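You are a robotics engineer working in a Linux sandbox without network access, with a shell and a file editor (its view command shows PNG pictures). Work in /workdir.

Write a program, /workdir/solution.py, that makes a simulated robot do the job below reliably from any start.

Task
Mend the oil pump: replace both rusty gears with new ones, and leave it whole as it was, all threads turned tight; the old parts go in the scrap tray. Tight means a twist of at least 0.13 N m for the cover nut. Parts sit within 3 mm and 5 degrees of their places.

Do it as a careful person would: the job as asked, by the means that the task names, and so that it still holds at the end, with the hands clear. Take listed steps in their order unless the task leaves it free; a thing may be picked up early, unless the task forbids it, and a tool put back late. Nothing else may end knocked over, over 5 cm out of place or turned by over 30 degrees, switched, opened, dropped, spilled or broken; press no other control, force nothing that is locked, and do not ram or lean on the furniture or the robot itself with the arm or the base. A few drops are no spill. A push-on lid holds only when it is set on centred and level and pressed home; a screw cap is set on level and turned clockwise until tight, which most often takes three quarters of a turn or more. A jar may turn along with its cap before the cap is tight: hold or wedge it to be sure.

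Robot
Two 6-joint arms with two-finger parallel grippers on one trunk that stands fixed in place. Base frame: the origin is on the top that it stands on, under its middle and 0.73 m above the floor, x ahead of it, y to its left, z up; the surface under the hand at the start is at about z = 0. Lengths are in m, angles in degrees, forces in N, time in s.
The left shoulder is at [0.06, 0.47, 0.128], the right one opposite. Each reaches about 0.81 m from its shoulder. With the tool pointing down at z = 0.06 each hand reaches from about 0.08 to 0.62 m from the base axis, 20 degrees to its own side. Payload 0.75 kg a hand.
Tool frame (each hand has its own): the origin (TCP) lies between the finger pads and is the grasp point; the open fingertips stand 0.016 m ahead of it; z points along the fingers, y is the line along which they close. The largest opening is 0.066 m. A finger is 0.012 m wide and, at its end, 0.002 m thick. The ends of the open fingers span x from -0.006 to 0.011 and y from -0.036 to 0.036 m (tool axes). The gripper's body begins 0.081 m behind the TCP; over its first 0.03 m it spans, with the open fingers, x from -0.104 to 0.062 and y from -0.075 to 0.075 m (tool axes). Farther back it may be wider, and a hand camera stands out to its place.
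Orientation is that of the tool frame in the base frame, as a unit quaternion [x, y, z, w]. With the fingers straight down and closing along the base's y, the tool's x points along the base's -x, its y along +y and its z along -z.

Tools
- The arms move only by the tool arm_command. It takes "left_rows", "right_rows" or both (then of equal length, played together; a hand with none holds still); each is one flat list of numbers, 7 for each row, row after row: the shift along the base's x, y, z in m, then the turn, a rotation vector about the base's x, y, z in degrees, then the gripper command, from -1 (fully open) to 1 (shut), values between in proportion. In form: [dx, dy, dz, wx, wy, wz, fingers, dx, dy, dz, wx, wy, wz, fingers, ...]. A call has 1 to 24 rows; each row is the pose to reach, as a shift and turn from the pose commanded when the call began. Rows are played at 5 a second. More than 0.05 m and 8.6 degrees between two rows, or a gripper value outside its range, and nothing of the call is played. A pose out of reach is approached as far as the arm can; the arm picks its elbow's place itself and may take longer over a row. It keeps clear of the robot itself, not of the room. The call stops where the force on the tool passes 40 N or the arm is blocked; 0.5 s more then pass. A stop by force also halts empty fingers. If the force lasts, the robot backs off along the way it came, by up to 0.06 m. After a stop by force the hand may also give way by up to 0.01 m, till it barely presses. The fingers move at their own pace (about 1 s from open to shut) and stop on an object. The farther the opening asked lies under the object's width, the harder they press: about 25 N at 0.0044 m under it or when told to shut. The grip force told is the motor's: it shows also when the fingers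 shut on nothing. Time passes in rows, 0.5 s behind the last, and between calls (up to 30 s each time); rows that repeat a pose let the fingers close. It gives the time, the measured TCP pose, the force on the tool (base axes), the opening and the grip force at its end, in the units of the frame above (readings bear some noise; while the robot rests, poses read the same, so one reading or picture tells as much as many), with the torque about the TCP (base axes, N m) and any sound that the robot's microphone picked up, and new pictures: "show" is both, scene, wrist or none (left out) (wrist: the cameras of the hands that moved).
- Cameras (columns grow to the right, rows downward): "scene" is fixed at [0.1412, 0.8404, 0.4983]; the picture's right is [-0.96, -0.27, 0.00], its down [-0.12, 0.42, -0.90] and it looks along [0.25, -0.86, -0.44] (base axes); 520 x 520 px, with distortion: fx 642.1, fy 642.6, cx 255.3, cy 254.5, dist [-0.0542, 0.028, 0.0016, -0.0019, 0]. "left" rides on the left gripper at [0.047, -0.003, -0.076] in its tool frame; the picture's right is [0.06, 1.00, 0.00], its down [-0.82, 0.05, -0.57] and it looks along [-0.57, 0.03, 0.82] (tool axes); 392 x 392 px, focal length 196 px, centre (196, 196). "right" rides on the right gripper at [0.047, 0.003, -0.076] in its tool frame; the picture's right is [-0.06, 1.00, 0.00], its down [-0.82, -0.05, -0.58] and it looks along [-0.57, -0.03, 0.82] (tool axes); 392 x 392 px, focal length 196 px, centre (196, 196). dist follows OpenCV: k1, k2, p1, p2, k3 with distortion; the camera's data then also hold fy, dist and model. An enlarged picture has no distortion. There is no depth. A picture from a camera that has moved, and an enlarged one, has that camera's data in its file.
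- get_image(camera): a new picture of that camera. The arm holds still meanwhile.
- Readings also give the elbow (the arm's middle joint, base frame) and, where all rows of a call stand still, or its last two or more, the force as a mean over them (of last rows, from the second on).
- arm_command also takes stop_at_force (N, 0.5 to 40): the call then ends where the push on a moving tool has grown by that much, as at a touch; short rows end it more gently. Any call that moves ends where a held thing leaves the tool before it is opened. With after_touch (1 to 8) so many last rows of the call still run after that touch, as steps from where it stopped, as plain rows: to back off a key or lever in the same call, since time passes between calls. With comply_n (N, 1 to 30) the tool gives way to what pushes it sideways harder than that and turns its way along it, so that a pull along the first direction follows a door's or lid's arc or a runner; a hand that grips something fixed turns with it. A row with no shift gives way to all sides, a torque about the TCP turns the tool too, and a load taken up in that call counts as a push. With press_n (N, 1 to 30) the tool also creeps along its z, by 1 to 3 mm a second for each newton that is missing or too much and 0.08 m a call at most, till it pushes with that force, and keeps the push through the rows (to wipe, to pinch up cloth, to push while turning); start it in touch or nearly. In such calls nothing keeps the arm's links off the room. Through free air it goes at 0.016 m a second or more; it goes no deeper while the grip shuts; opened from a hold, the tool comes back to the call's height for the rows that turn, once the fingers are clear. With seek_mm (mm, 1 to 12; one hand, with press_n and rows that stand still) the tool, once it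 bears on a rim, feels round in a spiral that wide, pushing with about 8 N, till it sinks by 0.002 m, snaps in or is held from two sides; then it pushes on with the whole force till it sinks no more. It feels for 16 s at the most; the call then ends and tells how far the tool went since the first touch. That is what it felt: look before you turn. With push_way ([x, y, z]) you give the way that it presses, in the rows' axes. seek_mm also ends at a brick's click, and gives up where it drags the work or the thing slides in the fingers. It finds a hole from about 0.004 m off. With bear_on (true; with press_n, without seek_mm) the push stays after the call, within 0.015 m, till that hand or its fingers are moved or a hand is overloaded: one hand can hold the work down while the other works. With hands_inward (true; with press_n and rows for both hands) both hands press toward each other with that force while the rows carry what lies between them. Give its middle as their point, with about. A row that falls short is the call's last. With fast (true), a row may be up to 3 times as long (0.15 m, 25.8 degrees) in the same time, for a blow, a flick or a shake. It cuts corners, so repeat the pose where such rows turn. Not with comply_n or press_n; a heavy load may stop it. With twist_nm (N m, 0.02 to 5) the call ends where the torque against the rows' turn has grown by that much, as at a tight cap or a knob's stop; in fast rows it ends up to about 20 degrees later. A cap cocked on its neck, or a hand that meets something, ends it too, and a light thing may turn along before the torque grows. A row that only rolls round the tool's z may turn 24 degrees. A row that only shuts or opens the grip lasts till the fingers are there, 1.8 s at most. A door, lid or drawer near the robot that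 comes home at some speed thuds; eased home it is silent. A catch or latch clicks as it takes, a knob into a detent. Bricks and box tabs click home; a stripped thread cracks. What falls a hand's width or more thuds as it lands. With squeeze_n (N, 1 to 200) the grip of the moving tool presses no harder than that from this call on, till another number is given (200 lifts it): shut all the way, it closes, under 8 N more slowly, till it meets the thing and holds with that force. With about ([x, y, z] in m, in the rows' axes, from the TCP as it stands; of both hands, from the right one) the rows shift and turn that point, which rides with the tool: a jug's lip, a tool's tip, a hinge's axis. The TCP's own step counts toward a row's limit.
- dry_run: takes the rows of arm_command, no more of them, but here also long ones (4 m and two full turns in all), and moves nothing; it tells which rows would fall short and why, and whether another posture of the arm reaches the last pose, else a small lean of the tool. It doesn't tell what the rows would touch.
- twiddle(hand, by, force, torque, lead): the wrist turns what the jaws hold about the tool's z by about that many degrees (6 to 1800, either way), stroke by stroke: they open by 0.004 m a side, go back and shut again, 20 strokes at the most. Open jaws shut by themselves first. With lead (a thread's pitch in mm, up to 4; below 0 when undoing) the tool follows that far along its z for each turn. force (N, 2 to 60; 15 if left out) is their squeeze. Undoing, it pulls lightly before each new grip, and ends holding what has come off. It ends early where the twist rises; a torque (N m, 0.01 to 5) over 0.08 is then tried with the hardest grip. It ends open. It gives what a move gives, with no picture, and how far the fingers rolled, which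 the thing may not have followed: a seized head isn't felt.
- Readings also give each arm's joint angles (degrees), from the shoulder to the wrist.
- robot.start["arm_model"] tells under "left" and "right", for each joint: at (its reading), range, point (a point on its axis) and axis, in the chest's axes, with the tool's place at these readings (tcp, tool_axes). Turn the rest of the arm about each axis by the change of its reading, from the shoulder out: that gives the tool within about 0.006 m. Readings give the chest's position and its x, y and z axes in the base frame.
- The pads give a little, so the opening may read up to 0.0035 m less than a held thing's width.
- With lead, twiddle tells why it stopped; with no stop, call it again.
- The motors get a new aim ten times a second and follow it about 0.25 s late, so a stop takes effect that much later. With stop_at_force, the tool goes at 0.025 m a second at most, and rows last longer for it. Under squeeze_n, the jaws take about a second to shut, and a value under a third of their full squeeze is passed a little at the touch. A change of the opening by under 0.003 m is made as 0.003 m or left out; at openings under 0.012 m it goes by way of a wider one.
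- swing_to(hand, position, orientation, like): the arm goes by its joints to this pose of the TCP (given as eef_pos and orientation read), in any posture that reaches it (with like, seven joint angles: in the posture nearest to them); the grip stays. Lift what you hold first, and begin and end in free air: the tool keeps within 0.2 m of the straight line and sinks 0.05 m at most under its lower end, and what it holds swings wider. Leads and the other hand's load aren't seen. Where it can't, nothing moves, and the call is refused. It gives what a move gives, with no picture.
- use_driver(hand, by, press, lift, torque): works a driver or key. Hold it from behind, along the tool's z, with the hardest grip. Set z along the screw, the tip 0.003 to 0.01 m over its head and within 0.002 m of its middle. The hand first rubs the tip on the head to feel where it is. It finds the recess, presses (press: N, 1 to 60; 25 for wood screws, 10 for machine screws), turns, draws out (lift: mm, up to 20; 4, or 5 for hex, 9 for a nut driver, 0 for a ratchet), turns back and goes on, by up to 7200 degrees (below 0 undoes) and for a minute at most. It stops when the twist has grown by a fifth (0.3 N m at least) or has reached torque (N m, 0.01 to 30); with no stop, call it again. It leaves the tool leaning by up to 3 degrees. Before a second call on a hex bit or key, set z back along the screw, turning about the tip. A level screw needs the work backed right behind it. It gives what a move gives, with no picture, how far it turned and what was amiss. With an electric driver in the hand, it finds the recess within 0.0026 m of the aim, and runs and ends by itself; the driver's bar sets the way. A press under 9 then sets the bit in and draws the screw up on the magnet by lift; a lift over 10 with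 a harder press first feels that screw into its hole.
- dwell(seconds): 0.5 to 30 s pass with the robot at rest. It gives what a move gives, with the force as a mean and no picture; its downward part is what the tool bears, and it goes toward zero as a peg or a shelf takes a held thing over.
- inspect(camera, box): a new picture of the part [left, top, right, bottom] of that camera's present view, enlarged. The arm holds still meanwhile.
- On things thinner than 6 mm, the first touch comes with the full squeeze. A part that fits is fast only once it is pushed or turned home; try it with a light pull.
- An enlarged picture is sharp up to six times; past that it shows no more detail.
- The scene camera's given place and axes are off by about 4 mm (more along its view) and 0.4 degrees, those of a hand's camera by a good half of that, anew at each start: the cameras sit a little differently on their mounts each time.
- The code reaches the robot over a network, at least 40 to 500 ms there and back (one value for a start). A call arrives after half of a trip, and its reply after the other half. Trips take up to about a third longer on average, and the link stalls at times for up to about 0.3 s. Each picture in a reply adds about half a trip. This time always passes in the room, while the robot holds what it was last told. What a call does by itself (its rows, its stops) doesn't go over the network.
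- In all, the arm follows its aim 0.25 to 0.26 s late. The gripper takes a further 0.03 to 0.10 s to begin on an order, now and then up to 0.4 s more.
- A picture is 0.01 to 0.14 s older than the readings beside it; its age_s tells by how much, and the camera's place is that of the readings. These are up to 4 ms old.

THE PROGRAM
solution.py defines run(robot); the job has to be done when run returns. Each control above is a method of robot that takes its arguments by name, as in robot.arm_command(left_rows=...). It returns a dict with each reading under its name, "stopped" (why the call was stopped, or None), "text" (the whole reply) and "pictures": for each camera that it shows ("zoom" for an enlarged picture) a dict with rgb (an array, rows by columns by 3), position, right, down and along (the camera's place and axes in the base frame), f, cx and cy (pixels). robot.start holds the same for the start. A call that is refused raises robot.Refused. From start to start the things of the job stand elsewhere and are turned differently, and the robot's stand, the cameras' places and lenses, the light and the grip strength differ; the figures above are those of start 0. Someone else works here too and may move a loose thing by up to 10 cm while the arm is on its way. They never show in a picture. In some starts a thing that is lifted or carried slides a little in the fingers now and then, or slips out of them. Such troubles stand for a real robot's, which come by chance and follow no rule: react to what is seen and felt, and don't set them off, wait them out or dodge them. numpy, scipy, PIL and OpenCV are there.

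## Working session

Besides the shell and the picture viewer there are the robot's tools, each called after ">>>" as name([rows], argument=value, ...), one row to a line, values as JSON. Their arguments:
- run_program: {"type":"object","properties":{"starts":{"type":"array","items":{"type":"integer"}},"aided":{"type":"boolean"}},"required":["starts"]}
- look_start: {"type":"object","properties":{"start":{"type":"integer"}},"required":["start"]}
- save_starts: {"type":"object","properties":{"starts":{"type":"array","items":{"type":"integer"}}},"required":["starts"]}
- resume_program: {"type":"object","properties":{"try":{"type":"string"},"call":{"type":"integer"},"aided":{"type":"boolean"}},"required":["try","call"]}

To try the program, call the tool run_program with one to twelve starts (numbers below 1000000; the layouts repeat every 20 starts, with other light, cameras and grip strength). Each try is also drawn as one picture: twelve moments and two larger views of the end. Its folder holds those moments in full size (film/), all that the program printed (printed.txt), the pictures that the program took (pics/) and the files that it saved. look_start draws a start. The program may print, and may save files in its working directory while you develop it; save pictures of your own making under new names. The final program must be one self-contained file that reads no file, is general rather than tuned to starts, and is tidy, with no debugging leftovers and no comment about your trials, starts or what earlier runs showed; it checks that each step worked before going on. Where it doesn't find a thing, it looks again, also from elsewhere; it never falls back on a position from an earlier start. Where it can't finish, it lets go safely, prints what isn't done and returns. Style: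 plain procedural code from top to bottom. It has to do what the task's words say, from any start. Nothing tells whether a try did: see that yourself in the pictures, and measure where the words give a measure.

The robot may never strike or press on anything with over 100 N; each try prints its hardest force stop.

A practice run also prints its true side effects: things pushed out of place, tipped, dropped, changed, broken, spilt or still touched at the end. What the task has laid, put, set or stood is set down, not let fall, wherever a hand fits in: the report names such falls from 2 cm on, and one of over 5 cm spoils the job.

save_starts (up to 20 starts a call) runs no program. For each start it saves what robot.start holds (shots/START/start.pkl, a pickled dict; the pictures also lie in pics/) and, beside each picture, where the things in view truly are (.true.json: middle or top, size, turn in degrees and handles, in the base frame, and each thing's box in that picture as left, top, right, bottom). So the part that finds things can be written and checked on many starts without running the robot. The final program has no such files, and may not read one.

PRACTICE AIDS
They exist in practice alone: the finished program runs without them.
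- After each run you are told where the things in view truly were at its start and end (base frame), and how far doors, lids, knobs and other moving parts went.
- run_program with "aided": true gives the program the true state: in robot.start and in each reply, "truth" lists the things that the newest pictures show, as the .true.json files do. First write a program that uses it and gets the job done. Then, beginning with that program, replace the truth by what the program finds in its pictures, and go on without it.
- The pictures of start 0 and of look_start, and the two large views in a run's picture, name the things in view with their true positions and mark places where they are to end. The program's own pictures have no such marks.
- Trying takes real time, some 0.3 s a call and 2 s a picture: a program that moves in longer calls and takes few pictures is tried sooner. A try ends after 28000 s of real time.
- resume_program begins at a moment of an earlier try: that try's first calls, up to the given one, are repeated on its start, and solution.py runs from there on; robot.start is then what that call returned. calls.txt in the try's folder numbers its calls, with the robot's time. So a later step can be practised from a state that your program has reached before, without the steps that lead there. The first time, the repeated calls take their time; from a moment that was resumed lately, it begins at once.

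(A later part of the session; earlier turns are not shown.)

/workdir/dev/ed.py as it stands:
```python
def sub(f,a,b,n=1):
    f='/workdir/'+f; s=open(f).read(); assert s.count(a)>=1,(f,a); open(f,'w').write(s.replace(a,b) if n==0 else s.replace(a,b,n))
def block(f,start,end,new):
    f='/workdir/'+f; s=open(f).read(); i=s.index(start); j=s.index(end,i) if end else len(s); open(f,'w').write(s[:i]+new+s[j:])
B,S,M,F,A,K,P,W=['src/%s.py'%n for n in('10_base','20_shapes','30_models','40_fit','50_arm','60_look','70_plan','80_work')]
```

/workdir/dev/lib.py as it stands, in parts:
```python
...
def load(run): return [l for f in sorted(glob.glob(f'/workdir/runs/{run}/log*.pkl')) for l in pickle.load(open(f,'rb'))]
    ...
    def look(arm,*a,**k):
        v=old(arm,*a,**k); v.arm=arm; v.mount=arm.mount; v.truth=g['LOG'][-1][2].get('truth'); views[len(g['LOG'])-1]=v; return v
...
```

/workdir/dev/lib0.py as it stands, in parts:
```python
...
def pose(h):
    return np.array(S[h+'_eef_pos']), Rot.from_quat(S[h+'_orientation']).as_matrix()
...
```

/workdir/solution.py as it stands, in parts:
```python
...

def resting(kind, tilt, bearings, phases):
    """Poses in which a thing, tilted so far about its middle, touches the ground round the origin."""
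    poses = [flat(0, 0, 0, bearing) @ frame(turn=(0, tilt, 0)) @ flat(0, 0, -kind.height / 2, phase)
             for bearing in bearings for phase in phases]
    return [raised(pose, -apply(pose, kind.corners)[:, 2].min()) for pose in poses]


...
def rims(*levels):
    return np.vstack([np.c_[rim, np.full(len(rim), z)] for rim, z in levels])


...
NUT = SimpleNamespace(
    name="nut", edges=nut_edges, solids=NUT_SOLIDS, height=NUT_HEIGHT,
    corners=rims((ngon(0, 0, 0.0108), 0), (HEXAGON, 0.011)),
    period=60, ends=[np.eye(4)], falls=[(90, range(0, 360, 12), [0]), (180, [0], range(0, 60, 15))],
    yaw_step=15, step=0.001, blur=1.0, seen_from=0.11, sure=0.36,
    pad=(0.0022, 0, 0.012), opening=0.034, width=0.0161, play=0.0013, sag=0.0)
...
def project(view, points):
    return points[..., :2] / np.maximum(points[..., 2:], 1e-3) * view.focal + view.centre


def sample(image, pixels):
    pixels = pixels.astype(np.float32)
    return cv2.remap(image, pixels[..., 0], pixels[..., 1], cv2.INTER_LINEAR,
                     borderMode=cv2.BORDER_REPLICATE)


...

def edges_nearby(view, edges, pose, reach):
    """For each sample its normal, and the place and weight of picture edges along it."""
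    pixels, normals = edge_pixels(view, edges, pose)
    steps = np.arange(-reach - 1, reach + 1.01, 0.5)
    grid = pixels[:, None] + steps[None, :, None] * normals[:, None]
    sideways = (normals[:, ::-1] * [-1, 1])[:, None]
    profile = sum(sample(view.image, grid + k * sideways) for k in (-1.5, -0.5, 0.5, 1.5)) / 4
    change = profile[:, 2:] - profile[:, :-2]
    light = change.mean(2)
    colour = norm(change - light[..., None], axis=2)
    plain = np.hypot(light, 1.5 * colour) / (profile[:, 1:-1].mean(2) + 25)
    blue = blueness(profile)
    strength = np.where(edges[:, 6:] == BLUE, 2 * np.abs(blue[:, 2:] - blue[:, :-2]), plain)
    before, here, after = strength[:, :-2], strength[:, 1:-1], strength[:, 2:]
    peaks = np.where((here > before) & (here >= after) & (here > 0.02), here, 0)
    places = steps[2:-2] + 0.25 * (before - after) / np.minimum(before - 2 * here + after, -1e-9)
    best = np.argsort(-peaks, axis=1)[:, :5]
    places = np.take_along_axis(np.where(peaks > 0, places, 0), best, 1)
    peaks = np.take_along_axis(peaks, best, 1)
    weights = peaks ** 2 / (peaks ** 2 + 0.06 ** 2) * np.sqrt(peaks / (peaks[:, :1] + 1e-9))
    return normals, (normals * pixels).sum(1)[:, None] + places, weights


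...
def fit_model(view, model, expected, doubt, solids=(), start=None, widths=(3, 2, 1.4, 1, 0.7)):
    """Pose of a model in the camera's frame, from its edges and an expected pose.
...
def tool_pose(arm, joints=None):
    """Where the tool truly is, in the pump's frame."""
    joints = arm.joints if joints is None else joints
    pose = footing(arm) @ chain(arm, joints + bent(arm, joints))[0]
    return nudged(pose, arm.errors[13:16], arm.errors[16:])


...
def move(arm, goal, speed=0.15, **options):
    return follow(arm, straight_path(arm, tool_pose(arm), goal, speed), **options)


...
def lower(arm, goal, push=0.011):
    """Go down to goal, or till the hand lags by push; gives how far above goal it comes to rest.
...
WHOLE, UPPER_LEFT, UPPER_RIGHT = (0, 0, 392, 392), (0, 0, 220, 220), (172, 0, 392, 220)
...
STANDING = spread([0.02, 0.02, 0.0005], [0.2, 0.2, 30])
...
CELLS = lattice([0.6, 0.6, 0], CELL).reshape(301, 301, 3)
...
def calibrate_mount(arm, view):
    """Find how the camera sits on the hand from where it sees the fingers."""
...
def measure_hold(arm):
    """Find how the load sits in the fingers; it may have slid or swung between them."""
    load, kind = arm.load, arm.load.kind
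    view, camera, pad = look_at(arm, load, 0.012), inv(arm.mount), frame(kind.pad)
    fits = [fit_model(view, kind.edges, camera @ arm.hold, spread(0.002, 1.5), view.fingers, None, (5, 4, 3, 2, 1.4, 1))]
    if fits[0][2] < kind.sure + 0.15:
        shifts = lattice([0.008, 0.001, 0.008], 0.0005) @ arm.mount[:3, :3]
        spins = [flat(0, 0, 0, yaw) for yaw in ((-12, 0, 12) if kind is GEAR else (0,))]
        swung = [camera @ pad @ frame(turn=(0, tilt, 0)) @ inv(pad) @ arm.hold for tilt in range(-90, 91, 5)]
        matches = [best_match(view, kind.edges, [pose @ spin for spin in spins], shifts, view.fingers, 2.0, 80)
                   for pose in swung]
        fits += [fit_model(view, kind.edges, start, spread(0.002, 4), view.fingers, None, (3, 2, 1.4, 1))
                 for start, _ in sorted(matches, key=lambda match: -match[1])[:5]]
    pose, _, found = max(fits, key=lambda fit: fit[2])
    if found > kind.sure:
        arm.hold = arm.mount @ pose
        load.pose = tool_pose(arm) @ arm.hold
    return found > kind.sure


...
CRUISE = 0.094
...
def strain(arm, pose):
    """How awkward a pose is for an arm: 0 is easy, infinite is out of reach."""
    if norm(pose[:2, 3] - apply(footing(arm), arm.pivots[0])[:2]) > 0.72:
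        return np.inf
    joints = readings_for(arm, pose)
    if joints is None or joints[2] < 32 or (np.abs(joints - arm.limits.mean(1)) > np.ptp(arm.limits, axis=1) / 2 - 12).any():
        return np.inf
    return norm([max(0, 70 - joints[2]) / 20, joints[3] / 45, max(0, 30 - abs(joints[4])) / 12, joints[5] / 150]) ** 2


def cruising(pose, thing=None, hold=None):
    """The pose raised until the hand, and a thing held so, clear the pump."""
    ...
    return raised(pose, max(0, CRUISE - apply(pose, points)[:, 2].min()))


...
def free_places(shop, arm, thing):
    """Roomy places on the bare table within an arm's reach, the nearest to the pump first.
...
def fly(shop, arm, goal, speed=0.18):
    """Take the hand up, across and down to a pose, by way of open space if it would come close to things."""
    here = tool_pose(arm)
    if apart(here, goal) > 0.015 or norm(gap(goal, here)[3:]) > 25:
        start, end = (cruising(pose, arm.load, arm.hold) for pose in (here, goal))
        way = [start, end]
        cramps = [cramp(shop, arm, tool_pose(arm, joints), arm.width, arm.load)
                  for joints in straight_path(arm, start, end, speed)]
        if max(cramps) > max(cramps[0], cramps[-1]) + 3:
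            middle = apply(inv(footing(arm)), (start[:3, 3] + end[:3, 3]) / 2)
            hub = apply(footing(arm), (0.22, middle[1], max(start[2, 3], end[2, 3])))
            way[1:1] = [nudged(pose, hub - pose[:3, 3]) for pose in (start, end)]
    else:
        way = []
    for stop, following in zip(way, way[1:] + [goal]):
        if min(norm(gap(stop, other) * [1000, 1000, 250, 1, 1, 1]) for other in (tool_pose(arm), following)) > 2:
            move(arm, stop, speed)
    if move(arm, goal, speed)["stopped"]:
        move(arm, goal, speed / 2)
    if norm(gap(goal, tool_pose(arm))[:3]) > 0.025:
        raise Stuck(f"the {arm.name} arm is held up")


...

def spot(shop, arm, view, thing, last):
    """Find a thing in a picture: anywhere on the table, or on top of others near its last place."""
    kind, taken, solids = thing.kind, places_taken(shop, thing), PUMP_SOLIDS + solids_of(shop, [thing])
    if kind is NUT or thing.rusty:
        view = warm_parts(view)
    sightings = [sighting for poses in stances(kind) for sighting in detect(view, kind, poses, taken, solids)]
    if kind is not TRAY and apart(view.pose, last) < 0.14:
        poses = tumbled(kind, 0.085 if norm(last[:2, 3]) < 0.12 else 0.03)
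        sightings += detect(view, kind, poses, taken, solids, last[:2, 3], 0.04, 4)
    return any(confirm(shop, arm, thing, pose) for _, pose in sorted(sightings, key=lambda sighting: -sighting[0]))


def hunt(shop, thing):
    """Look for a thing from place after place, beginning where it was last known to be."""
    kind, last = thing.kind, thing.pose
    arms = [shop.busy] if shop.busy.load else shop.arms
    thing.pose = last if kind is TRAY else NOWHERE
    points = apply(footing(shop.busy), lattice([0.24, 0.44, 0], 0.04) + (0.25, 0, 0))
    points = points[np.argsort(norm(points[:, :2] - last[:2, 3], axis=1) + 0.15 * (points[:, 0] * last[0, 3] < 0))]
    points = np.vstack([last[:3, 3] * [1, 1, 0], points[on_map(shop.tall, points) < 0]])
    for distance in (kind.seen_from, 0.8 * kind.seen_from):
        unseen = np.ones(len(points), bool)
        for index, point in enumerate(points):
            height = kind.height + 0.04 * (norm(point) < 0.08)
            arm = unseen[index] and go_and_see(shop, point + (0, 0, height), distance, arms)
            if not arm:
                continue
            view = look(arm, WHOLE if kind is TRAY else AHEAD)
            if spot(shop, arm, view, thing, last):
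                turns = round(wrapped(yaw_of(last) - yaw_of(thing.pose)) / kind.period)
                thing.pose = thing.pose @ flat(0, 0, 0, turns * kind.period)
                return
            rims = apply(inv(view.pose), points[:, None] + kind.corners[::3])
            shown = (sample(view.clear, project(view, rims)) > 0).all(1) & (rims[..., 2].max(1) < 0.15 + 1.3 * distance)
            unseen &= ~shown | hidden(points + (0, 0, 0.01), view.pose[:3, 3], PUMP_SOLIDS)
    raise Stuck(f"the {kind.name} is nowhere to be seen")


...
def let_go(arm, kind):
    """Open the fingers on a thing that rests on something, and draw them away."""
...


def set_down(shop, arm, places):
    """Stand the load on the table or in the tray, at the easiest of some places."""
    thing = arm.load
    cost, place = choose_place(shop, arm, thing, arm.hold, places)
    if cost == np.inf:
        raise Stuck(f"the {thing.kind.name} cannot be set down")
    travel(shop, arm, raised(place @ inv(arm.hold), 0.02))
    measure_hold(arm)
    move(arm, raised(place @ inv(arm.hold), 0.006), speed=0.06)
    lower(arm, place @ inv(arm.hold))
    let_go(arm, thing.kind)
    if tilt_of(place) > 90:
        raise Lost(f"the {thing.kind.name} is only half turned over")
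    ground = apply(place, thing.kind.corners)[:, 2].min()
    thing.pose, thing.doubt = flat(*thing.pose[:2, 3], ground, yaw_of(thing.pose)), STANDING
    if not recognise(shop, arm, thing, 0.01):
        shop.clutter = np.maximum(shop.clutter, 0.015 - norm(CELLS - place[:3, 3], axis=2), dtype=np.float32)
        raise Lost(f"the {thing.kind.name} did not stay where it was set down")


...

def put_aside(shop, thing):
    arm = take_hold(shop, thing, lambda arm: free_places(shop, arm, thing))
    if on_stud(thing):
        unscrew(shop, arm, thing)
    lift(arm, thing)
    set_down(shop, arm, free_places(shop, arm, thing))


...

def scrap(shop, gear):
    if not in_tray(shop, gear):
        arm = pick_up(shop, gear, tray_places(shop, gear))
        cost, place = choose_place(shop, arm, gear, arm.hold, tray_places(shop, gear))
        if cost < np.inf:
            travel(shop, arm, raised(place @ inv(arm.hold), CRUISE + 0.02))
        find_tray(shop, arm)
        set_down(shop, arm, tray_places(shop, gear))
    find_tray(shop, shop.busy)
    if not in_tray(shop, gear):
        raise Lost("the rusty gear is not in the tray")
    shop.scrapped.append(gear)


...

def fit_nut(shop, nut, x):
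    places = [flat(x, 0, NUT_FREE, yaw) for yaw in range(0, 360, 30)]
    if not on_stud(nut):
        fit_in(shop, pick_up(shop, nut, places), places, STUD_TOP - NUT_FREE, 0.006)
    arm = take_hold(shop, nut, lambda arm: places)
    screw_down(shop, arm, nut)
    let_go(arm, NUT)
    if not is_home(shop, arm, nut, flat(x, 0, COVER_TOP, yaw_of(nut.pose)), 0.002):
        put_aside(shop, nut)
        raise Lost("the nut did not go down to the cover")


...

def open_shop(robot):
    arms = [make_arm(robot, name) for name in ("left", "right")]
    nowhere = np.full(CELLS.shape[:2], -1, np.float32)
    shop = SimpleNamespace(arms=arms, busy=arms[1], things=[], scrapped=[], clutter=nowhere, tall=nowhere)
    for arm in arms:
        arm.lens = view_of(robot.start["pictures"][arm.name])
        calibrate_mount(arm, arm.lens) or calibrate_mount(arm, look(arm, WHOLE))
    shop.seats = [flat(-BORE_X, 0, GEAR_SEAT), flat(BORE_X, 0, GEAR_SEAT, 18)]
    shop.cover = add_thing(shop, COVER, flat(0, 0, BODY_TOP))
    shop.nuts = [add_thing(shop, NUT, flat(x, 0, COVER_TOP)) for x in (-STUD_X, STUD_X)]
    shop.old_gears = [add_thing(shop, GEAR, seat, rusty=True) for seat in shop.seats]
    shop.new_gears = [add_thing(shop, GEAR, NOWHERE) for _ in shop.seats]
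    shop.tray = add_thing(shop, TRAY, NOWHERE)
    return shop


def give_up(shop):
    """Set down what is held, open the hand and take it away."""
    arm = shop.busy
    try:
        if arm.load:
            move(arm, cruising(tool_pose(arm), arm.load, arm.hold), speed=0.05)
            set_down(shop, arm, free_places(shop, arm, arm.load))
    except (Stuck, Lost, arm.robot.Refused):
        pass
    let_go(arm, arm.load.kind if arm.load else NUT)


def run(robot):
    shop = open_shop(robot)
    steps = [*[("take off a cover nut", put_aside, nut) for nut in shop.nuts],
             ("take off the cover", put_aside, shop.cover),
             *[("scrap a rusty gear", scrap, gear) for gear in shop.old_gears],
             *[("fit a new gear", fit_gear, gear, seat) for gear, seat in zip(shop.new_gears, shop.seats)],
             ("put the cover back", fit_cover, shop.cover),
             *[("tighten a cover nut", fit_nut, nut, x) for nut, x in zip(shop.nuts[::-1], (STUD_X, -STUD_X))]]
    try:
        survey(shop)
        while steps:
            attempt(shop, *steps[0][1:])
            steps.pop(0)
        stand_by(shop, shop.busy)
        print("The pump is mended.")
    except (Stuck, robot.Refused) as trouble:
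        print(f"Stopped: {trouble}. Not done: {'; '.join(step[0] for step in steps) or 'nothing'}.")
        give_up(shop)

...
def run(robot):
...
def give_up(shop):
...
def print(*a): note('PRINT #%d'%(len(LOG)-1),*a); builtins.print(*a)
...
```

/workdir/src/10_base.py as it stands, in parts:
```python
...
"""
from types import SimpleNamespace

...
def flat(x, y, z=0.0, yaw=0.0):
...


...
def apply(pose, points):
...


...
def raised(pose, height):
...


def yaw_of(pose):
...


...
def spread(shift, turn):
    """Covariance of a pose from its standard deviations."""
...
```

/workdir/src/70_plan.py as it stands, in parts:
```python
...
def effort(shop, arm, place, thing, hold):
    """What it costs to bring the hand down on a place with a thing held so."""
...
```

```bash
cd /workdir && python3 - <<'E'
import sys,re; sys.path.insert(0,'dev')
from ed import *
sub(P,'''    if move(arm, goal, speed)["stopped"]:''','''    if goal[2, 3] < CRUISE:
        speed /= 2
    if move(arm, goal, speed)["stopped"]:''')
sub(W,'''        calibrate_mount(arm, arm.lens) or calibrate_mount(arm, look(arm, WHOLE))
''','''        if not calibrate_mount(arm, arm.lens):
            calibrate_mount(arm, look(arm, WHOLE))
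''')
block(W,'def give_up','def run(','''def give_up(shop):
    """Set down what is held, open the hand and take it away."""
    arm = shop.busy
    with suppress(Stuck, Lost, arm.robot.Refused):
        if arm.load:
            move(arm, cruising(tool_pose(arm), arm.load, arm.hold), speed=0.05)
            set_down(shop, arm, free_places(shop, arm, arm.load))
    with suppress(Stuck, Lost, arm.robot.Refused):
        if arm.load:
            lower(arm, raised(tool_pose(arm), -lowest(arm.load.kind, arm.load.pose)))
    with suppress(Stuck, arm.robot.Refused):
        let_go(arm, arm.load.kind if arm.load else NUT)


''')
sub(M,'''def resting(''','''def lowest(kind, pose):
    return apply(pose, kind.corners)[:, 2].min()


def resting(''')
sub(M,"-apply(pose, kind.corners)[:, 2].min()) for","-lowest(kind, pose)) for")
sub(W,'''    ground = apply(place, thing.kind.corners)[:, 2].min()
    thing.pose, thing.doubt = flat(*thing.pose[:2, 3], ground, yaw_of(thing.pose)), STANDING''','''    thing.pose, thing.doubt = flat(*thing.pose[:2, 3], lowest(thing.kind, place), yaw_of(thing.pose)), STANDING''')
sub(W,'def spot(','def pick_out(')
sub(W,'if spot(shop','if pick_out(shop')
sub(W,'''            rims = apply(inv(view.pose), points[:, None] + kind.corners[::3])
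            shown = (sample(view.clear, project(view, rims)) > 0).all(1) & (rims[..., 2].max(1) < 0.15 + 1.3 * distance)
''','''            corners = apply(inv(view.pose), points[:, None] + kind.corners[::3])
            shown = (sample(view.clear, project(view, corners)) * (corners[..., 2] < 0.15 + 1.3 * distance)).all(1)
''')
sub(F,'def edges_nearby(view, edges, pose, reach):','def edges_nearby(view, edges, pose, span):')
sub(F,'np.arange(-reach - 1, reach + 1.01, 0.5)','np.arange(-span - 1, span + 1.01, 0.5)')
sub(K,'''    fits = [fit_model(view, kind.edges, camera @ arm.hold, spread(0.002, 1.5), view.fingers, None, (5, 4, 3, 2, 1.4, 1))]''','''    fits = [fit_model(view, kind.edges, camera @ arm.hold, spread(0.002, 1.5), view.fingers,
                      widths=(5, 4, 3, 2, 1.4, 1))]''')
sub(K,"view.fingers, None, (3, 2, 1.4, 1))","view.fingers, widths=(3, 2, 1.4, 1))")
sub(P,'''    if joints is None or joints[2] < 32 or (np.abs(joints - arm.limits.mean(1)) > np.ptp(arm.limits, axis=1) / 2 - 12).any():
''','''    if joints is None or joints[2] < 32 or min(*(joints - arm.limits[:, 0]), *(arm.limits[:, 1] - joints)) < 12:
''')
sub(W,'''def put_aside(shop, thing):
''','''def put_aside(shop, thing):
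    """Take a part off the pump, or from wherever it lies, and stand it on the bare table."""
''')
sub(W,'''def scrap(shop, gear):
''','''def scrap(shop, gear):
    """Stand a rusty gear in the scrap tray."""
''')
sub(W,'''def fit_nut(shop, nut, x):
''','''def fit_nut(shop, nut, x):
    """Set a nut on the stud at x and screw it tight."""
''')
sub(W,'''def open_shop(robot):
''','''def open_shop(robot):
    """The arms and all the things of the job, as far as they are known before looking."""
''')
E
cat > dev/final.sh <<'E'
#!/bin/bash
cd /workdir; python3 - <<'P'
import glob,re,ast
s='\n\n\n'.join(open(f).read().strip('\n') for f in sorted(glob.glob('src/*.py')))+'\n'
t=ast.parse(s); open('solution.py','w').write(s)
names=[n.name for n in t.body if isinstance(n,(ast.FunctionDef,ast.ClassDef))]+[x.id for n in t.body if isinstance(n,ast.Assign) for tg in n.targets for x in ast.walk(tg) if isinstance(x,ast.Name)]
print('unused',[n for n in names if len(re.findall(r'\b%s\b'%n,s))<2]); print('long',[(i+1,len(l)) for i,l in enumerate(s.split('\n')) if len(l)>120]); print(s.count('\n'),'lines')
import builtins
known=set(names)|set(dir(builtins))|{a.asname or a.name for n in t.body if isinstance(n,(ast.Import,ast.ImportFrom)) for a in n.names}
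for f in t.body:
    if isinstance(f,ast.FunctionDef):
        st={x.id for x in ast.walk(f) if isinstance(x,ast.Name) and isinstance(x.ctx,ast.Store)}|{x.arg for x in ast.walk(f) if isinstance(x,ast.arg)}|{x.name for x in ast.walk(f) if isinstance(x,(ast.ExceptHandler,ast.FunctionDef)) and x is not f and x.name}
        ld={x.id for x in ast.walk(f) if isinstance(x,ast.Name) and isinstance(x.ctx,ast.Load)}
        for tag,v in (('undefined',ld-st-known),('unused',st-ld-{'_','eye'}),('shadows',st&set(names))):
            if v: print(f.name,tag,v)
P
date
E
chmod +x dev/final.sh; sed -i 's/^from types import SimpleNamespace/from contextlib import suppress\nfrom types import SimpleNamespace/' src/10_base.py; dev/final.sh
cd dev; python3 - <<'E'
from lib import *
c=np.full(CELLS.shape[:2],-1,np.float32); print(np.maximum(c,0.015-norm(CELLS-np.zeros(3),axis=2),dtype=np.float32).dtype)
E
```

```text
unused []
long [(1105, 124)]
1683 lines
follow shadows {'run'}
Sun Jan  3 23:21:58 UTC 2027
float32
```

```bash
cd /workdir && cat dev/final.sh && sed -n 1100,1108p solution.py && grep -n "def follow" -A40 src/50_arm.py
```

```text
#!/bin/bash
cd /workdir; python3 - <<'P'
import glob,re,ast
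s='\n\n\n'.join(open(f).read().strip('\n') for f in sorted(glob.glob('src/*.py')))+'\n'
t=ast.parse(s); open('solution.py','w').write(s)
names=[n.name for n in t.body if isinstance(n,(ast.FunctionDef,ast.ClassDef))]+[x.id for n in t.body if isinstance(n,ast.Assign) for tg in n.targets for x in ast.walk(tg) if isinstance(x,ast.Name)]
print('unused',[n for n in names if len(re.findall(r'\b%s\b'%n,s))<2]); print('long',[(i+1,len(l)) for i,l in enumerate(s.split('\n')) if len(l)>120]); print(s.count('\n'),'lines')
import builtins
known=set(names)|set(dir(builtins))|{a.asname or a.name for n in t.body if isinstance(n,(ast.Import,ast.ImportFrom)) for a in n.names}
for f in t.body:
    if isinstance(f,ast.FunctionDef):
        st={x.id for x in ast.walk(f) if isinstance(x,ast.Name) and isinstance(x.ctx,ast.Store)}|{x.arg for x in ast.walk(f) if isinstance(x,ast.arg)}|{x.name for x in ast.walk(f) if isinstance(x,(ast.ExceptHandler,ast.FunctionDef)) and x is not f and x.name}
        ld={x.id for x in ast.walk(f) if isinstance(x,ast.Name) and isinstance(x.ctx,ast.Load)}
        for tag,v in (('undefined',ld-st-known),('unused',st-ld-{'_','eye'}),('shadows',st&set(names))):
            if v: print(f.name,tag,v)
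P
date
    return cost + cramp(shop, arm, pose, thing.kind.opening, thing)


def choose_place(shop, arm, thing, hold, places):
    """The easiest of some places for a thing held so, with its cost; earlier ones are preferred."""
    costs = [effort(shop, arm, place, thing, hold) + rank / max(50, 0.7 * len(places)) for rank, place in enumerate(places)]
    return (min(costs), places[int(np.argmin(costs))]) if places else (np.inf, None)


158:def follow(arm, path, least=1.0, **options):
159-    """Lead the joints along a path and let them rest; learn from those that went at least so far."""
160-    anchor, way, run, poses = arm.joints.copy(), np.zeros(6), np.zeros(6), []
161-    for joints in path:
162-        step = np.where(np.abs(joints - anchor) > 0.04, joints - anchor, 0)
163-        run = np.where(step * way < 0, 0, run) + np.abs(step)
164-        way = np.where(step == 0, way, np.sign(step))
165-        anchor += step
166-        poses.append(aim(arm, joints, way))
167-    reply = play(arm, poses + [poses[-1], aim(arm, path[-1])], **options)
168-    if not reply["stopped"]:
169-        arm.droop += 0.3 * np.clip(path[-1] - arm.joints, -0.8, 0.8) * (run > least)
170-    return reply
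171-
172-
173-def straight_path(arm, here, goal, speed):
174-    """Joint readings that take the tool along a straight line, starting and ending gently."""
175-    start, end = reach(arm, here), reach(arm, goal)
176-    turn = max(norm(gap(goal, here)[3:]), abs(end[5] - start[5] - end[0] + start[0]))
177-    count = int(np.ceil(max(norm(goal[:3, 3] - here[:3, 3]) / (0.2 * speed), turn / 6.5) * 1.2)) + 1
178-    pace = np.minimum(np.minimum(np.arange(count) + 1, count - np.arange(count) - 0.5), 2.5)
179-    path = []
180-    for share in np.cumsum(pace) / pace.sum():
181-        between = start + share * (end - start)
182-        pose = tool_pose(arm, between)
183-        pose[:3, 3] = here[:3, 3] + share * (goal[:3, 3] - here[:3, 3])
184-        joints = readings_for(arm, pose, between)
185-        path.append(between if joints is None else joints)
186-    return path
187-
188-
189-def move(arm, goal, speed=0.15, **options):
190-    return follow(arm, straight_path(arm, tool_pose(arm), goal, speed), **options)
191-
192-
193-def settle(arm, goal, spot, within, height):
194-    """Bring a spot of the tool to where goal has it, by the joints that move most finely."""
195-    def miss_of(goal, pose):
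196-        return np.r_[apply(goal, spot) - apply(pose, spot), gap(goal, pose)[3:]]
197-
198-    for _ in range(8):
```

```bash
cd /workdir && python3 - <<'P'
import re
p='src/50_arm.py'; s=open(p).read()
s=s.replace("anchor, way, run, poses =","anchor, way, travel, poses =").replace("run = np.where(step * way < 0, 0, run) + np.abs(step)","travel = np.where(step * way < 0, 0, travel) + np.abs(step)").replace("* (run > least)","* (travel > least)")
open(p,'w').write(s)
p='src/70_plan.py'; s=open(p).read()
a="    costs = [effort(shop, arm, place, thing, hold) + rank / max(50, 0.7 * len(places)) for rank, place in enumerate(places)]\n"
b="    spread = max(50, 0.7 * len(places))\n    costs = [effort(shop, arm, place, thing, hold) + rank / spread for rank, place in enumerate(places)]\n"
assert a in s
open(p,'w').write(s.replace(a,b))
P
dev/final.sh; sed -n 1,420p solution.py
```

```text
unused ['run']
long []
1684 lines
follow shadows {'travel'}
choose_place shadows {'spread'}
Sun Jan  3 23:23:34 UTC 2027
"""Mend the oil pump: take it apart, scrap the rusty gears, fit new ones and close it tight.

All work is done in the pump's own frame: origin on the table under its middle, x along
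it, z up. The hand cameras fit edge models of the parts, and each fit of the pump also
corrects what the arm believes about its own pose. Lengths are in m, angles in degrees.
"""
from contextlib import suppress
from types import SimpleNamespace

import cv2
import numpy as np
from numpy.linalg import inv, norm
from scipy.spatial import ConvexHull
from scipy.spatial.transform import Rotation

RAD = np.pi / 180

# Measures of the parts.
BODY_TOP = 0.052
COVER_HEIGHT = 0.014
COVER_TOP = BODY_TOP + COVER_HEIGHT
STUD_X = 0.049
STUD_TOP = 0.0808
BORE_X = 0.0153
GEAR_SEAT = 0.012
GEAR_FACE = 0.040
GEAR_HEIGHT = 0.054
NUT_HEIGHT = 0.0119
NUT_FREE = 0.075
PITCH = 0.0015
TIGHT = 0.13
TRAY_FLOOR = 0.004
TRAY_HEIGHT = 0.035

# Measures of the robot.
OPEN = 0.066
TIP = 0.0163
WRIST_ROOM = 150
FRICTION = np.array([0.135, 0.66, 0.38, 0.18, 0.17, 0.19])
TURNING_JOINTS = [0, 1, 3, 4, 5, 6]


class Stuck(Exception):
    """The job cannot be carried on."""


class Lost(Exception):
    """A part is not where it should be, or has left the hand."""


# ---------------------------------------------------------------- poses

def frame(shift=(0, 0, 0), turn=(0, 0, 0)):
    """Pose matrix from a shift and a rotation vector."""
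    pose = np.eye(4)
    pose[:3, :3] = cv2.Rodrigues(np.asarray(turn, float) * RAD)[0]
    pose[:3, 3] = shift
    return pose


def flat(x, y, z=0.0, yaw=0.0):
    return frame((x, y, z), (0, 0, yaw))


def from_axes(origin, axes):
    pose = frame(origin)
    pose[:3, :3] = Rotation.from_matrix(np.transpose(axes)).as_matrix()
    return pose


def apply(pose, points):
    return np.asarray(points, float) @ pose[:3, :3].T + pose[:3, 3]


def turn_of(pose):
    return Rotation.from_matrix(pose[:3, :3]).as_rotvec(degrees=True)


def twist_of(pose):
    return np.r_[pose[:3, 3], turn_of(pose)]


def gap(goal, pose):
    """Shift and turn, in the outer frame's axes, that take pose to goal."""
    return np.r_[goal[:3, 3] - pose[:3, 3], turn_of(goal[:3, :3] @ pose[:3, :3].T)]


def nudged(pose, shift, turn=(0, 0, 0)):
    """The pose shifted, and turned about its own origin, in the outer frame's axes."""
    moved = frame(turn=turn) @ pose
    moved[:3, 3] = pose[:3, 3] + shift
    return moved


def raised(pose, height):
    return nudged(pose, (0, 0, height))


def yaw_of(pose):
    return np.arctan2(pose[1, 0] - pose[0, 1], pose[0, 0] + pose[1, 1]) / RAD


def tilt_of(pose):
    return np.arccos(np.clip(pose[2, 2], -1, 1)) / RAD


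def slant_of(tool):
    """How far the fingers point away from straight down."""
    return 180 - tilt_of(tool)


def wrapped(angle, period=360):
    return (angle + period / 2) % period - period / 2


def hand_down(point, heading, lean=0.0):
    """Tool pose with its camera looking toward heading, the fingers leaning that way."""
    return flat(*point, heading) @ frame(turn=(0, 180 - lean, 0))


def heading_of(tool):
    return np.arctan2(-tool[0, 1], tool[1, 1]) / RAD


def about(place):
    """Matrix that turns a twist about the outer frame's origin into one about place's own axes."""
    back = inv(place)
    change = np.kron(np.eye(2), back[:3, :3])
    change[:3, 3:] = np.cross(back[:3, 3], back[:3, :3].T).T * RAD
    return change


def apart(pose, other):
    """Distance of two poses as seen from above."""
    return norm(pose[:2, 3] - other[:2, 3])


def spread(shift, turn):
    """Covariance of a pose from its standard deviations."""
    return np.diag(np.r_[np.broadcast_to(shift, 3), np.broadcast_to(turn, 3)] ** 2)


# ---------------------------------------------------------------- shapes
# An edge sample is a row: point (3), tangent (3), kind. A solid is a stack of half spaces.

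PLAIN, BLUE = 0, 1


def line(start, end, count, kind=PLAIN):
    start, end = np.array(start, float), np.array(end, float)
    steps = (np.arange(count)[:, None] + 0.5) / count
    tangent = (end - start) / norm(end - start)
    return np.c_[start + (end - start) * steps, np.tile([*tangent, kind], (count, 1))]


def circle(x, y, z, radius, count, kind=PLAIN):
    angle = (np.arange(count) + 0.5) * 2 * np.pi / count
    cos, sin, ones = np.cos(angle), np.sin(angle), np.ones(count)
    return np.c_[x + radius * cos, y + radius * sin, z * ones, -sin, cos, 0 * ones, kind * ones]


def outline(corners, z, pitch, kind=PLAIN):
    return np.vstack([line([*a, z], [*b, z], max(1, round(norm(b - a) / pitch)), kind)
                      for a, b in zip(corners, np.roll(corners, -1, 0))])


def ngon(x, y, radius, count=12, first=0.0):
    angle = (first + np.arange(count) * 360 / count) * RAD
    return np.c_[x + radius * np.cos(angle), y + radius * np.sin(angle)]


def rectangle(half_x, half_y):
    return np.array([[1, 1], [-1, 1], [-1, -1], [1, -1]]) * [half_x, half_y]


def rounded(half_x, half_y, radius, facets):
    angle = (90 * np.arange(4)[:, None] + np.linspace(0, 90, facets + 1)) * RAD
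    arcs = radius * np.stack([np.cos(angle), np.sin(angle)], -1)
    return (rectangle(half_x - radius, half_y - radius)[:, None] + arcs).reshape(-1, 2)


def prism(corners, low, high):
    sides = np.roll(corners, -1, 0) - corners
    normals = np.c_[sides[:, 1], -sides[:, 0]] / norm(sides, axis=1)[:, None]
    walls = np.c_[normals, np.zeros(len(normals)), -(normals * corners).sum(1)]
    return np.vstack([walls, [0, 0, 1, -high], [0, 0, -1, low]])


def hull(points):
    return np.unique(ConvexHull(points).equations.round(6), axis=0)


def placed(solids, pose):
    back = inv(pose)
    return [solid @ back for solid in solids]


def moved_edges(edges, pose):
    return np.c_[apply(pose, edges[:, :3]), edges[:, 3:6] @ pose[:3, :3].T, edges[:, 6]]


def faces(edges, eye):
    """Which samples of an anticlockwise outline lie on walls that face the eye."""
    return (np.c_[edges[:, 4], -edges[:, 3]] * (eye[:2] - edges[:, :2])).sum(1) > 0


def flanks(x, y, low, high, radius, eye, count):
    """The two lines that bound an upright cylinder as seen from the eye."""
    toward = eye[:2] - (x, y)
    side = np.arccos(min(1, radius / norm(toward)))
    angles = np.arctan2(toward[1], toward[0]) + np.array([side, -side])
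    feet = np.c_[x + radius * np.cos(angles), y + radius * np.sin(angles)]
    return np.vstack([line([*foot, low], [*foot, high], count) for foot in feet])


def hidden(points, eye, solids):
    """Which points have a solid between them and the eye."""
    result = np.zeros(len(points), bool)
    for solid in solids:
        near = points @ solid[:, :3].T + solid[:, 3] + 0.0004
        far = solid[:, :3] @ eye + solid[:, 3] + 0.0004
        crossing = near / (near - far + 1e-12)
        enter = np.where((near > 0) & (far <= 0), crossing, 0).max(1)
        leave = np.where((near <= 0) & (far > 0), crossing, 1).min(1)
        result |= (leave > enter) & ~((near > 0) & (far > 0)).any(1)
    return result


def room(points, solids):
    """How far, at least, each point is from the nearest solid."""
    return np.min([(points @ solid[:, :3].T + solid[:, 3]).max(-1) for solid in solids], axis=0)


# ---------------------------------------------------------------- models of the things
# A model gives the edge samples that can be seen from an eye point, in the thing's own frame.

BODY = rounded(0.0631, 0.0272, 0.020, 5)
PLATE = rectangle(0.0923, 0.0482)
BOLTS = rectangle(0.0823, 0.0382)
HEXAGON = ngon(0, 0, 0.00987, 6, 30)
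TRAY_RIM = rounded(0.085, 0.060, 0.012, 3)
TOOTH = np.array([[11.08, -1.34], [13.9, -1.38], [17.12, -0.8], [17.12, 0.8], [13.9, 1.38], [11.08, 1.34]]) / 1000
TEETH = [flat(0, 0, 0, 36 * k) for k in range(10)]
OTHER_END = frame((0, 0, GEAR_HEIGHT), (180, 0, 0))
GEAR_RIM = np.vstack([TOOTH @ tooth[:2, :2].T for tooth in TEETH])
FINGER_LINES = np.array([[[7.31, 0.01, 16.43], [-1.63, -0.09, 16.2]],
                         [[-1.93, -0.11, 15.91], [-24.03, 6.07, -44.46]],
                         [[7.57, 2.36, 16.2], [15.9, 20.21, -25.0]],
                         [[1.32, 1.89, -1.8], [-10.47, 5.07, -34.51]]]) / 1000
FINGER_CORNERS = np.array([[8.5, -1, 17], [-3, -1, 17], [8.5, 3, 17], [-3, 3, 17],
                           [-31, 6, -60], [-31, 45, -60], [24, 45, -60], [24, 6, -60]]) / 1000

STUD_SOLIDS = [prism(ngon(x, 0, 0.005), 0, STUD_TOP) for x in (STUD_X, -STUD_X)]
PUMP_SOLIDS = [prism(BODY, 0, BODY_TOP - 0.001), *STUD_SOLIDS,
               *[prism(ngon(*bolt, 0.005), 0, 0.012) for bolt in BOLTS],
               prism(rectangle(0.011, 0.014) + (0, 0.042), 0.018, 0.042),
               prism(rectangle(0.009, 0.011) + (-0.0345, -0.038), 0.016, 0.034)]
COVER_SOLIDS = [prism(BODY, 0, COVER_HEIGHT)]
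NUT_SOLIDS = [prism(HEXAGON, 0, 0.010), prism(ngon(0, 0, 0.0078), 0, NUT_HEIGHT)]
FLANGE_SOLID = prism(ngon(0, 0, 0.011, 24), -0.0003, 0.0015)
GEAR_SOLIDS = [prism(ngon(0, 0, 0.006), 0.001, 0.053), prism(ngon(0, 0, 0.0112, 20), 0.0145, 0.039),
               *[prism(rectangle(0.0168, 0.0014), 0.015, 0.039) @ tooth for tooth in TEETH[:5]]]
TRAY_SOLIDS = [prism(rectangle(*half) + side * np.array(middle), 0, TRAY_HEIGHT) for side in (1, -1)
               for half, middle in (((0.085, 0.002), (0, 0.058)), ((0.002, 0.060), (0.083, 0)))]
ROBOT_SOLIDS = [prism(ngon(0, 0, 0.045), 0, 1), prism(ngon(0, 0, 0.06), 0, 0.03),
                *[prism(ngon(0.06, y, 0.07), 0, 0.2) for y in (0.47, -0.47)]]
FINGER_RIBS = np.vstack([line(FINGER_CORNERS[tip], FINGER_CORNERS[root], 20)[:, :3]
                         for tip, root in ((0, 7), (1, 4), (2, 6), (3, 5))])
HAND_BODY = np.vstack([*[outline(rectangle(0.083, 0.075) - (0.021, 0), z, 0.02) for z in (-0.081, -0.111)],
                       outline(rectangle(0.025, 0.025) + (0.052, 0), -0.058, 0.015),
                       circle(0, 0, -0.2, 0.05, 12)])[:, :3]


def hand_points(width):
    finger = np.minimum(FINGER_RIBS + (0, width / 2, 0), 0.075)
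    return np.vstack([finger, finger * [1, -1, 1], HAND_BODY])


def finger_edges(width):
    edges = np.vstack([line(a + 0.12 * (b - a), b - 0.08 * (b - a), count)
                       for (a, b), count in zip(FINGER_LINES, (6, 30, 24, 12))])
    edges[:, 1] += width / 2
    return np.vstack([edges, edges * [1, -1, 1, 1, -1, 1, 1]])


def finger_solids(width):
    return [hull((FINGER_CORNERS + [0, width / 2, 0]) * [1, side, 1]) for side in (1, -1)]


def unhidden(edges, eye, solids):
    return edges[~hidden(edges[:, :3], eye, solids)]


PLATE_FOOT, PLATE_RIM = (outline(PLATE, z, 0.0045, BLUE) for z in (0.0004, 0.0052))
BODY_FOOT = outline(BODY, 0.0056, 0.004, BLUE)
PUMP_MARKS = np.vstack([outline(BODY, BODY_TOP, 0.0035),
                        *[circle(*bolt, 0.0075, 0.00725, 16, BLUE) for bolt in BOLTS],
                        *[circle(x, 0, STUD_TOP, 0.0038, 16) for x in (STUD_X, -STUD_X)]])
BORE_RIMS = np.vstack([rim[rim[:, 0] * x > 0.002 * BORE_X] for x in (BORE_X, -BORE_X)
                       for rim in [circle(x, 0, 0.0514, 0.01815, 48)]])
COVER_FOOT = outline(BODY, 0, 0.004)
COVER_MARKS = np.vstack([outline(rounded(0.0633, 0.02735, 0.0203, 5), COVER_HEIGHT, 0.003),
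                         *[circle(side * x, 0, z, radius, 18) for side in (1, -1) for x, z, radius in (
                             (BORE_X, COVER_HEIGHT, 0.00775), (BORE_X, 0.0127, 0.00625),
                             (STUD_X, COVER_HEIGHT, 0.00685), (STUD_X, 0.0127, 0.00535))]])
NUT_MARKS = np.vstack([circle(0, 0, NUT_HEIGHT, 0.007925, 28), circle(0, 0, NUT_HEIGHT, 0.0057, 20),
                       circle(0, 0, 0.0012, 0.01086, 32), outline(HEXAGON, 0.0109, 0.0025),
                       *[line([*corner, 0.004], [*corner, 0.0095], 3) for corner in HEXAGON]])
NUT_FLANKS = np.vstack([line([*corner, 0.0028], [*corner, 0.0107], 4) for corner in HEXAGON])
NUT_FOOT = np.vstack([circle(0, 0, 0, 0.01086, 40), circle(0, 0, 0, 0.00587, 14), circle(0, 0, 0.0006, 0.00525, 14)])
NUT_FLATS = np.vstack([outline(HEXAGON, z, 0.004) for z in (0.004, 0.008)])
GEAR_END = np.vstack([outline(GEAR_RIM, GEAR_FACE, 0.002), circle(0, 0, GEAR_HEIGHT, 0.00463, 18),
                      circle(0, 0, 0.0526, 0.00604, 18), circle(0, 0, GEAR_FACE, 0.00604, 18)])
GEAR_TIPS = np.vstack([moved_edges(line([0.0181, y, 0.016], [0.0181, y, 0.037], 5), tooth)
                       for tooth in TEETH for y in (0.00075, -0.00075)])


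def pump_edges(eye):
    return unhidden(np.vstack([PLATE_FOOT[faces(PLATE_FOOT, eye)], PLATE_RIM[~faces(PLATE_RIM, eye)],
                               BODY_FOOT[faces(BODY_FOOT, eye)], PUMP_MARKS]), eye, PUMP_SOLIDS)


def open_pump_edges(eye):
    return np.vstack([pump_edges(eye), unhidden(BORE_RIMS, eye, STUD_SOLIDS)])


def closed_pump_edges(eye):
    lid = flat(0, 0, BODY_TOP)
    top = moved_edges(COVER_MARKS[np.abs(np.abs(COVER_MARKS[:, 0]) - STUD_X) ** 2
                                  + COVER_MARKS[:, 1] ** 2 > 0.008 ** 2], lid)
    return np.vstack([unhidden(pump_edges(eye), eye, placed(COVER_SOLIDS, lid)),
                      unhidden(top, eye, STUD_SOLIDS)])


def cover_edges(eye):
    return np.vstack([COVER_MARKS, COVER_FOOT[faces(COVER_FOOT, eye)]])


def nut_edges(eye):
    if eye[2] > 0.5 * norm(eye):
        return unhidden(NUT_MARKS, eye, NUT_SOLIDS)
    edges = unhidden(np.vstack([NUT_MARKS, NUT_FLANKS, NUT_FOOT]), eye, [*NUT_SOLIDS, FLANGE_SOLID])
    return np.vstack([NUT_FOOT, edges[edges[:, 2] > 0.002]]) if eye[2] < -0.8 * norm(eye) else edges


def gear_edges(eye):
    edges = [GEAR_TIPS]
    for end in GEAR.ends:
        local = apply(end, eye)
        rise = (local[2] - GEAR_FACE) / norm(local - (0, 0, GEAR_FACE))
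        if rise > -0.6:
            stub = flanks(0, 0, 0.041, 0.052, 0.00604, local, 6)
            edges.append(moved_edges(np.vstack([GEAR_END[::1 if rise > 0.45 else 4], stub]), end))
    return unhidden(np.vstack(edges), eye, GEAR_SOLIDS)


def tray_edges(eye):
    return outline(TRAY_RIM, TRAY_HEIGHT, 0.005)


def lowest(kind, pose):
    return apply(pose, kind.corners)[:, 2].min()


def resting(kind, tilt, bearings, phases):
    """Poses in which a thing, tilted so far about its middle, touches the ground round the origin."""
    poses = [flat(0, 0, 0, bearing) @ frame(turn=(0, tilt, 0)) @ flat(0, 0, -kind.height / 2, phase)
             for bearing in bearings for phase in phases]
    return [raised(pose, -lowest(kind, pose)) for pose in poses]


def upright(kind):
    return resting(kind, 0, [0], range(0, kind.period, kind.yaw_step))


def stances(kind):
    """For each way in which a thing can lie on level ground, its poses."""
    return [upright(kind), *[resting(kind, *fall) for fall in kind.falls]]


def tumbled(kind, top):
    """The poses in which a thing can come to rest on others, at heights up to top."""
    phases = np.arange(0, kind.period, 1.4 * kind.yaw_step)
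    leaning = [pose for tilt, step in ((18, 60), (40, 30), (65, 15))
               for pose in resting(kind, tilt, range(0, 360, step), phases)]
    return [raised(pose, height) for height in np.arange(0, top, 0.016) for pose in sum(stances(kind), leaning)]


def rims(*levels):
    return np.vstack([np.c_[rim, np.full(len(rim), z)] for rim, z in levels])


def holds_at(pad, height, headings, *leans):
    """For each lean of the fingers, the thing's poses in the tool's frame that put pad on its axis at height."""
    return {lean: [frame(pad) @ inv(hand_down((0, 0, height + 0.003 * abs(np.sin(lean * RAD))), heading, lean))
                   for heading in headings] for lean in leans}


# How each kind of thing is found and held. Its shape repeats after period, and for each of its
# ends; falls are the other ways in which it can lie; a fit counts from sure on. It finds its
# guides on the pump from play off. Its weight lowers the hand by sag.
NUT = SimpleNamespace(
    name="nut", edges=nut_edges, solids=NUT_SOLIDS, height=NUT_HEIGHT,
    corners=rims((ngon(0, 0, 0.0108), 0), (HEXAGON, 0.011)),
    period=60, ends=[np.eye(4)], falls=[(90, range(0, 360, 12), [0]), (180, [0], range(0, 60, 15))],
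    yaw_step=15, step=0.001, blur=1.0, seen_from=0.11, sure=0.36,
    pad=(0.0022, 0, 0.012), opening=0.034, width=0.0161, play=0.0013, sag=0.0)
GEAR = SimpleNamespace(
    name="gear", edges=gear_edges, solids=GEAR_SOLIDS, height=GEAR_HEIGHT,
    corners=rims((ngon(0, 0, 0.005, 10), 0), (ngon(0, 0, 0.018, 10), 0.014),
                 (ngon(0, 0, 0.018, 10), GEAR_FACE), (ngon(0, 0, 0.005, 10), GEAR_HEIGHT)),
    period=36, ends=[np.eye(4), OTHER_END], falls=[(90, range(0, 180, 10), (0, 18))],
    yaw_step=9, step=0.0012, blur=0.9, seen_from=0.17, sure=0.26,
    pad=(0.002, 0, 0.0125), opening=0.024, width=0.0112, play=0.0013, sag=0.002)
COVER = SimpleNamespace(
    name="cover", edges=cover_edges, solids=COVER_SOLIDS, height=COVER_HEIGHT,
    corners=rims(*[(outline(BODY, 0, 0.02)[:, :2], z) for z in (0, COVER_HEIGHT)]),
    period=180, ends=[np.eye(4)], falls=[],
    yaw_step=6, step=0.003, blur=1.3, seen_from=0.2, sure=0.36,
    pad=(0.0027, 0, 0.0125), opening=OPEN, width=0.0539, play=0.0024, sag=0.005)
```

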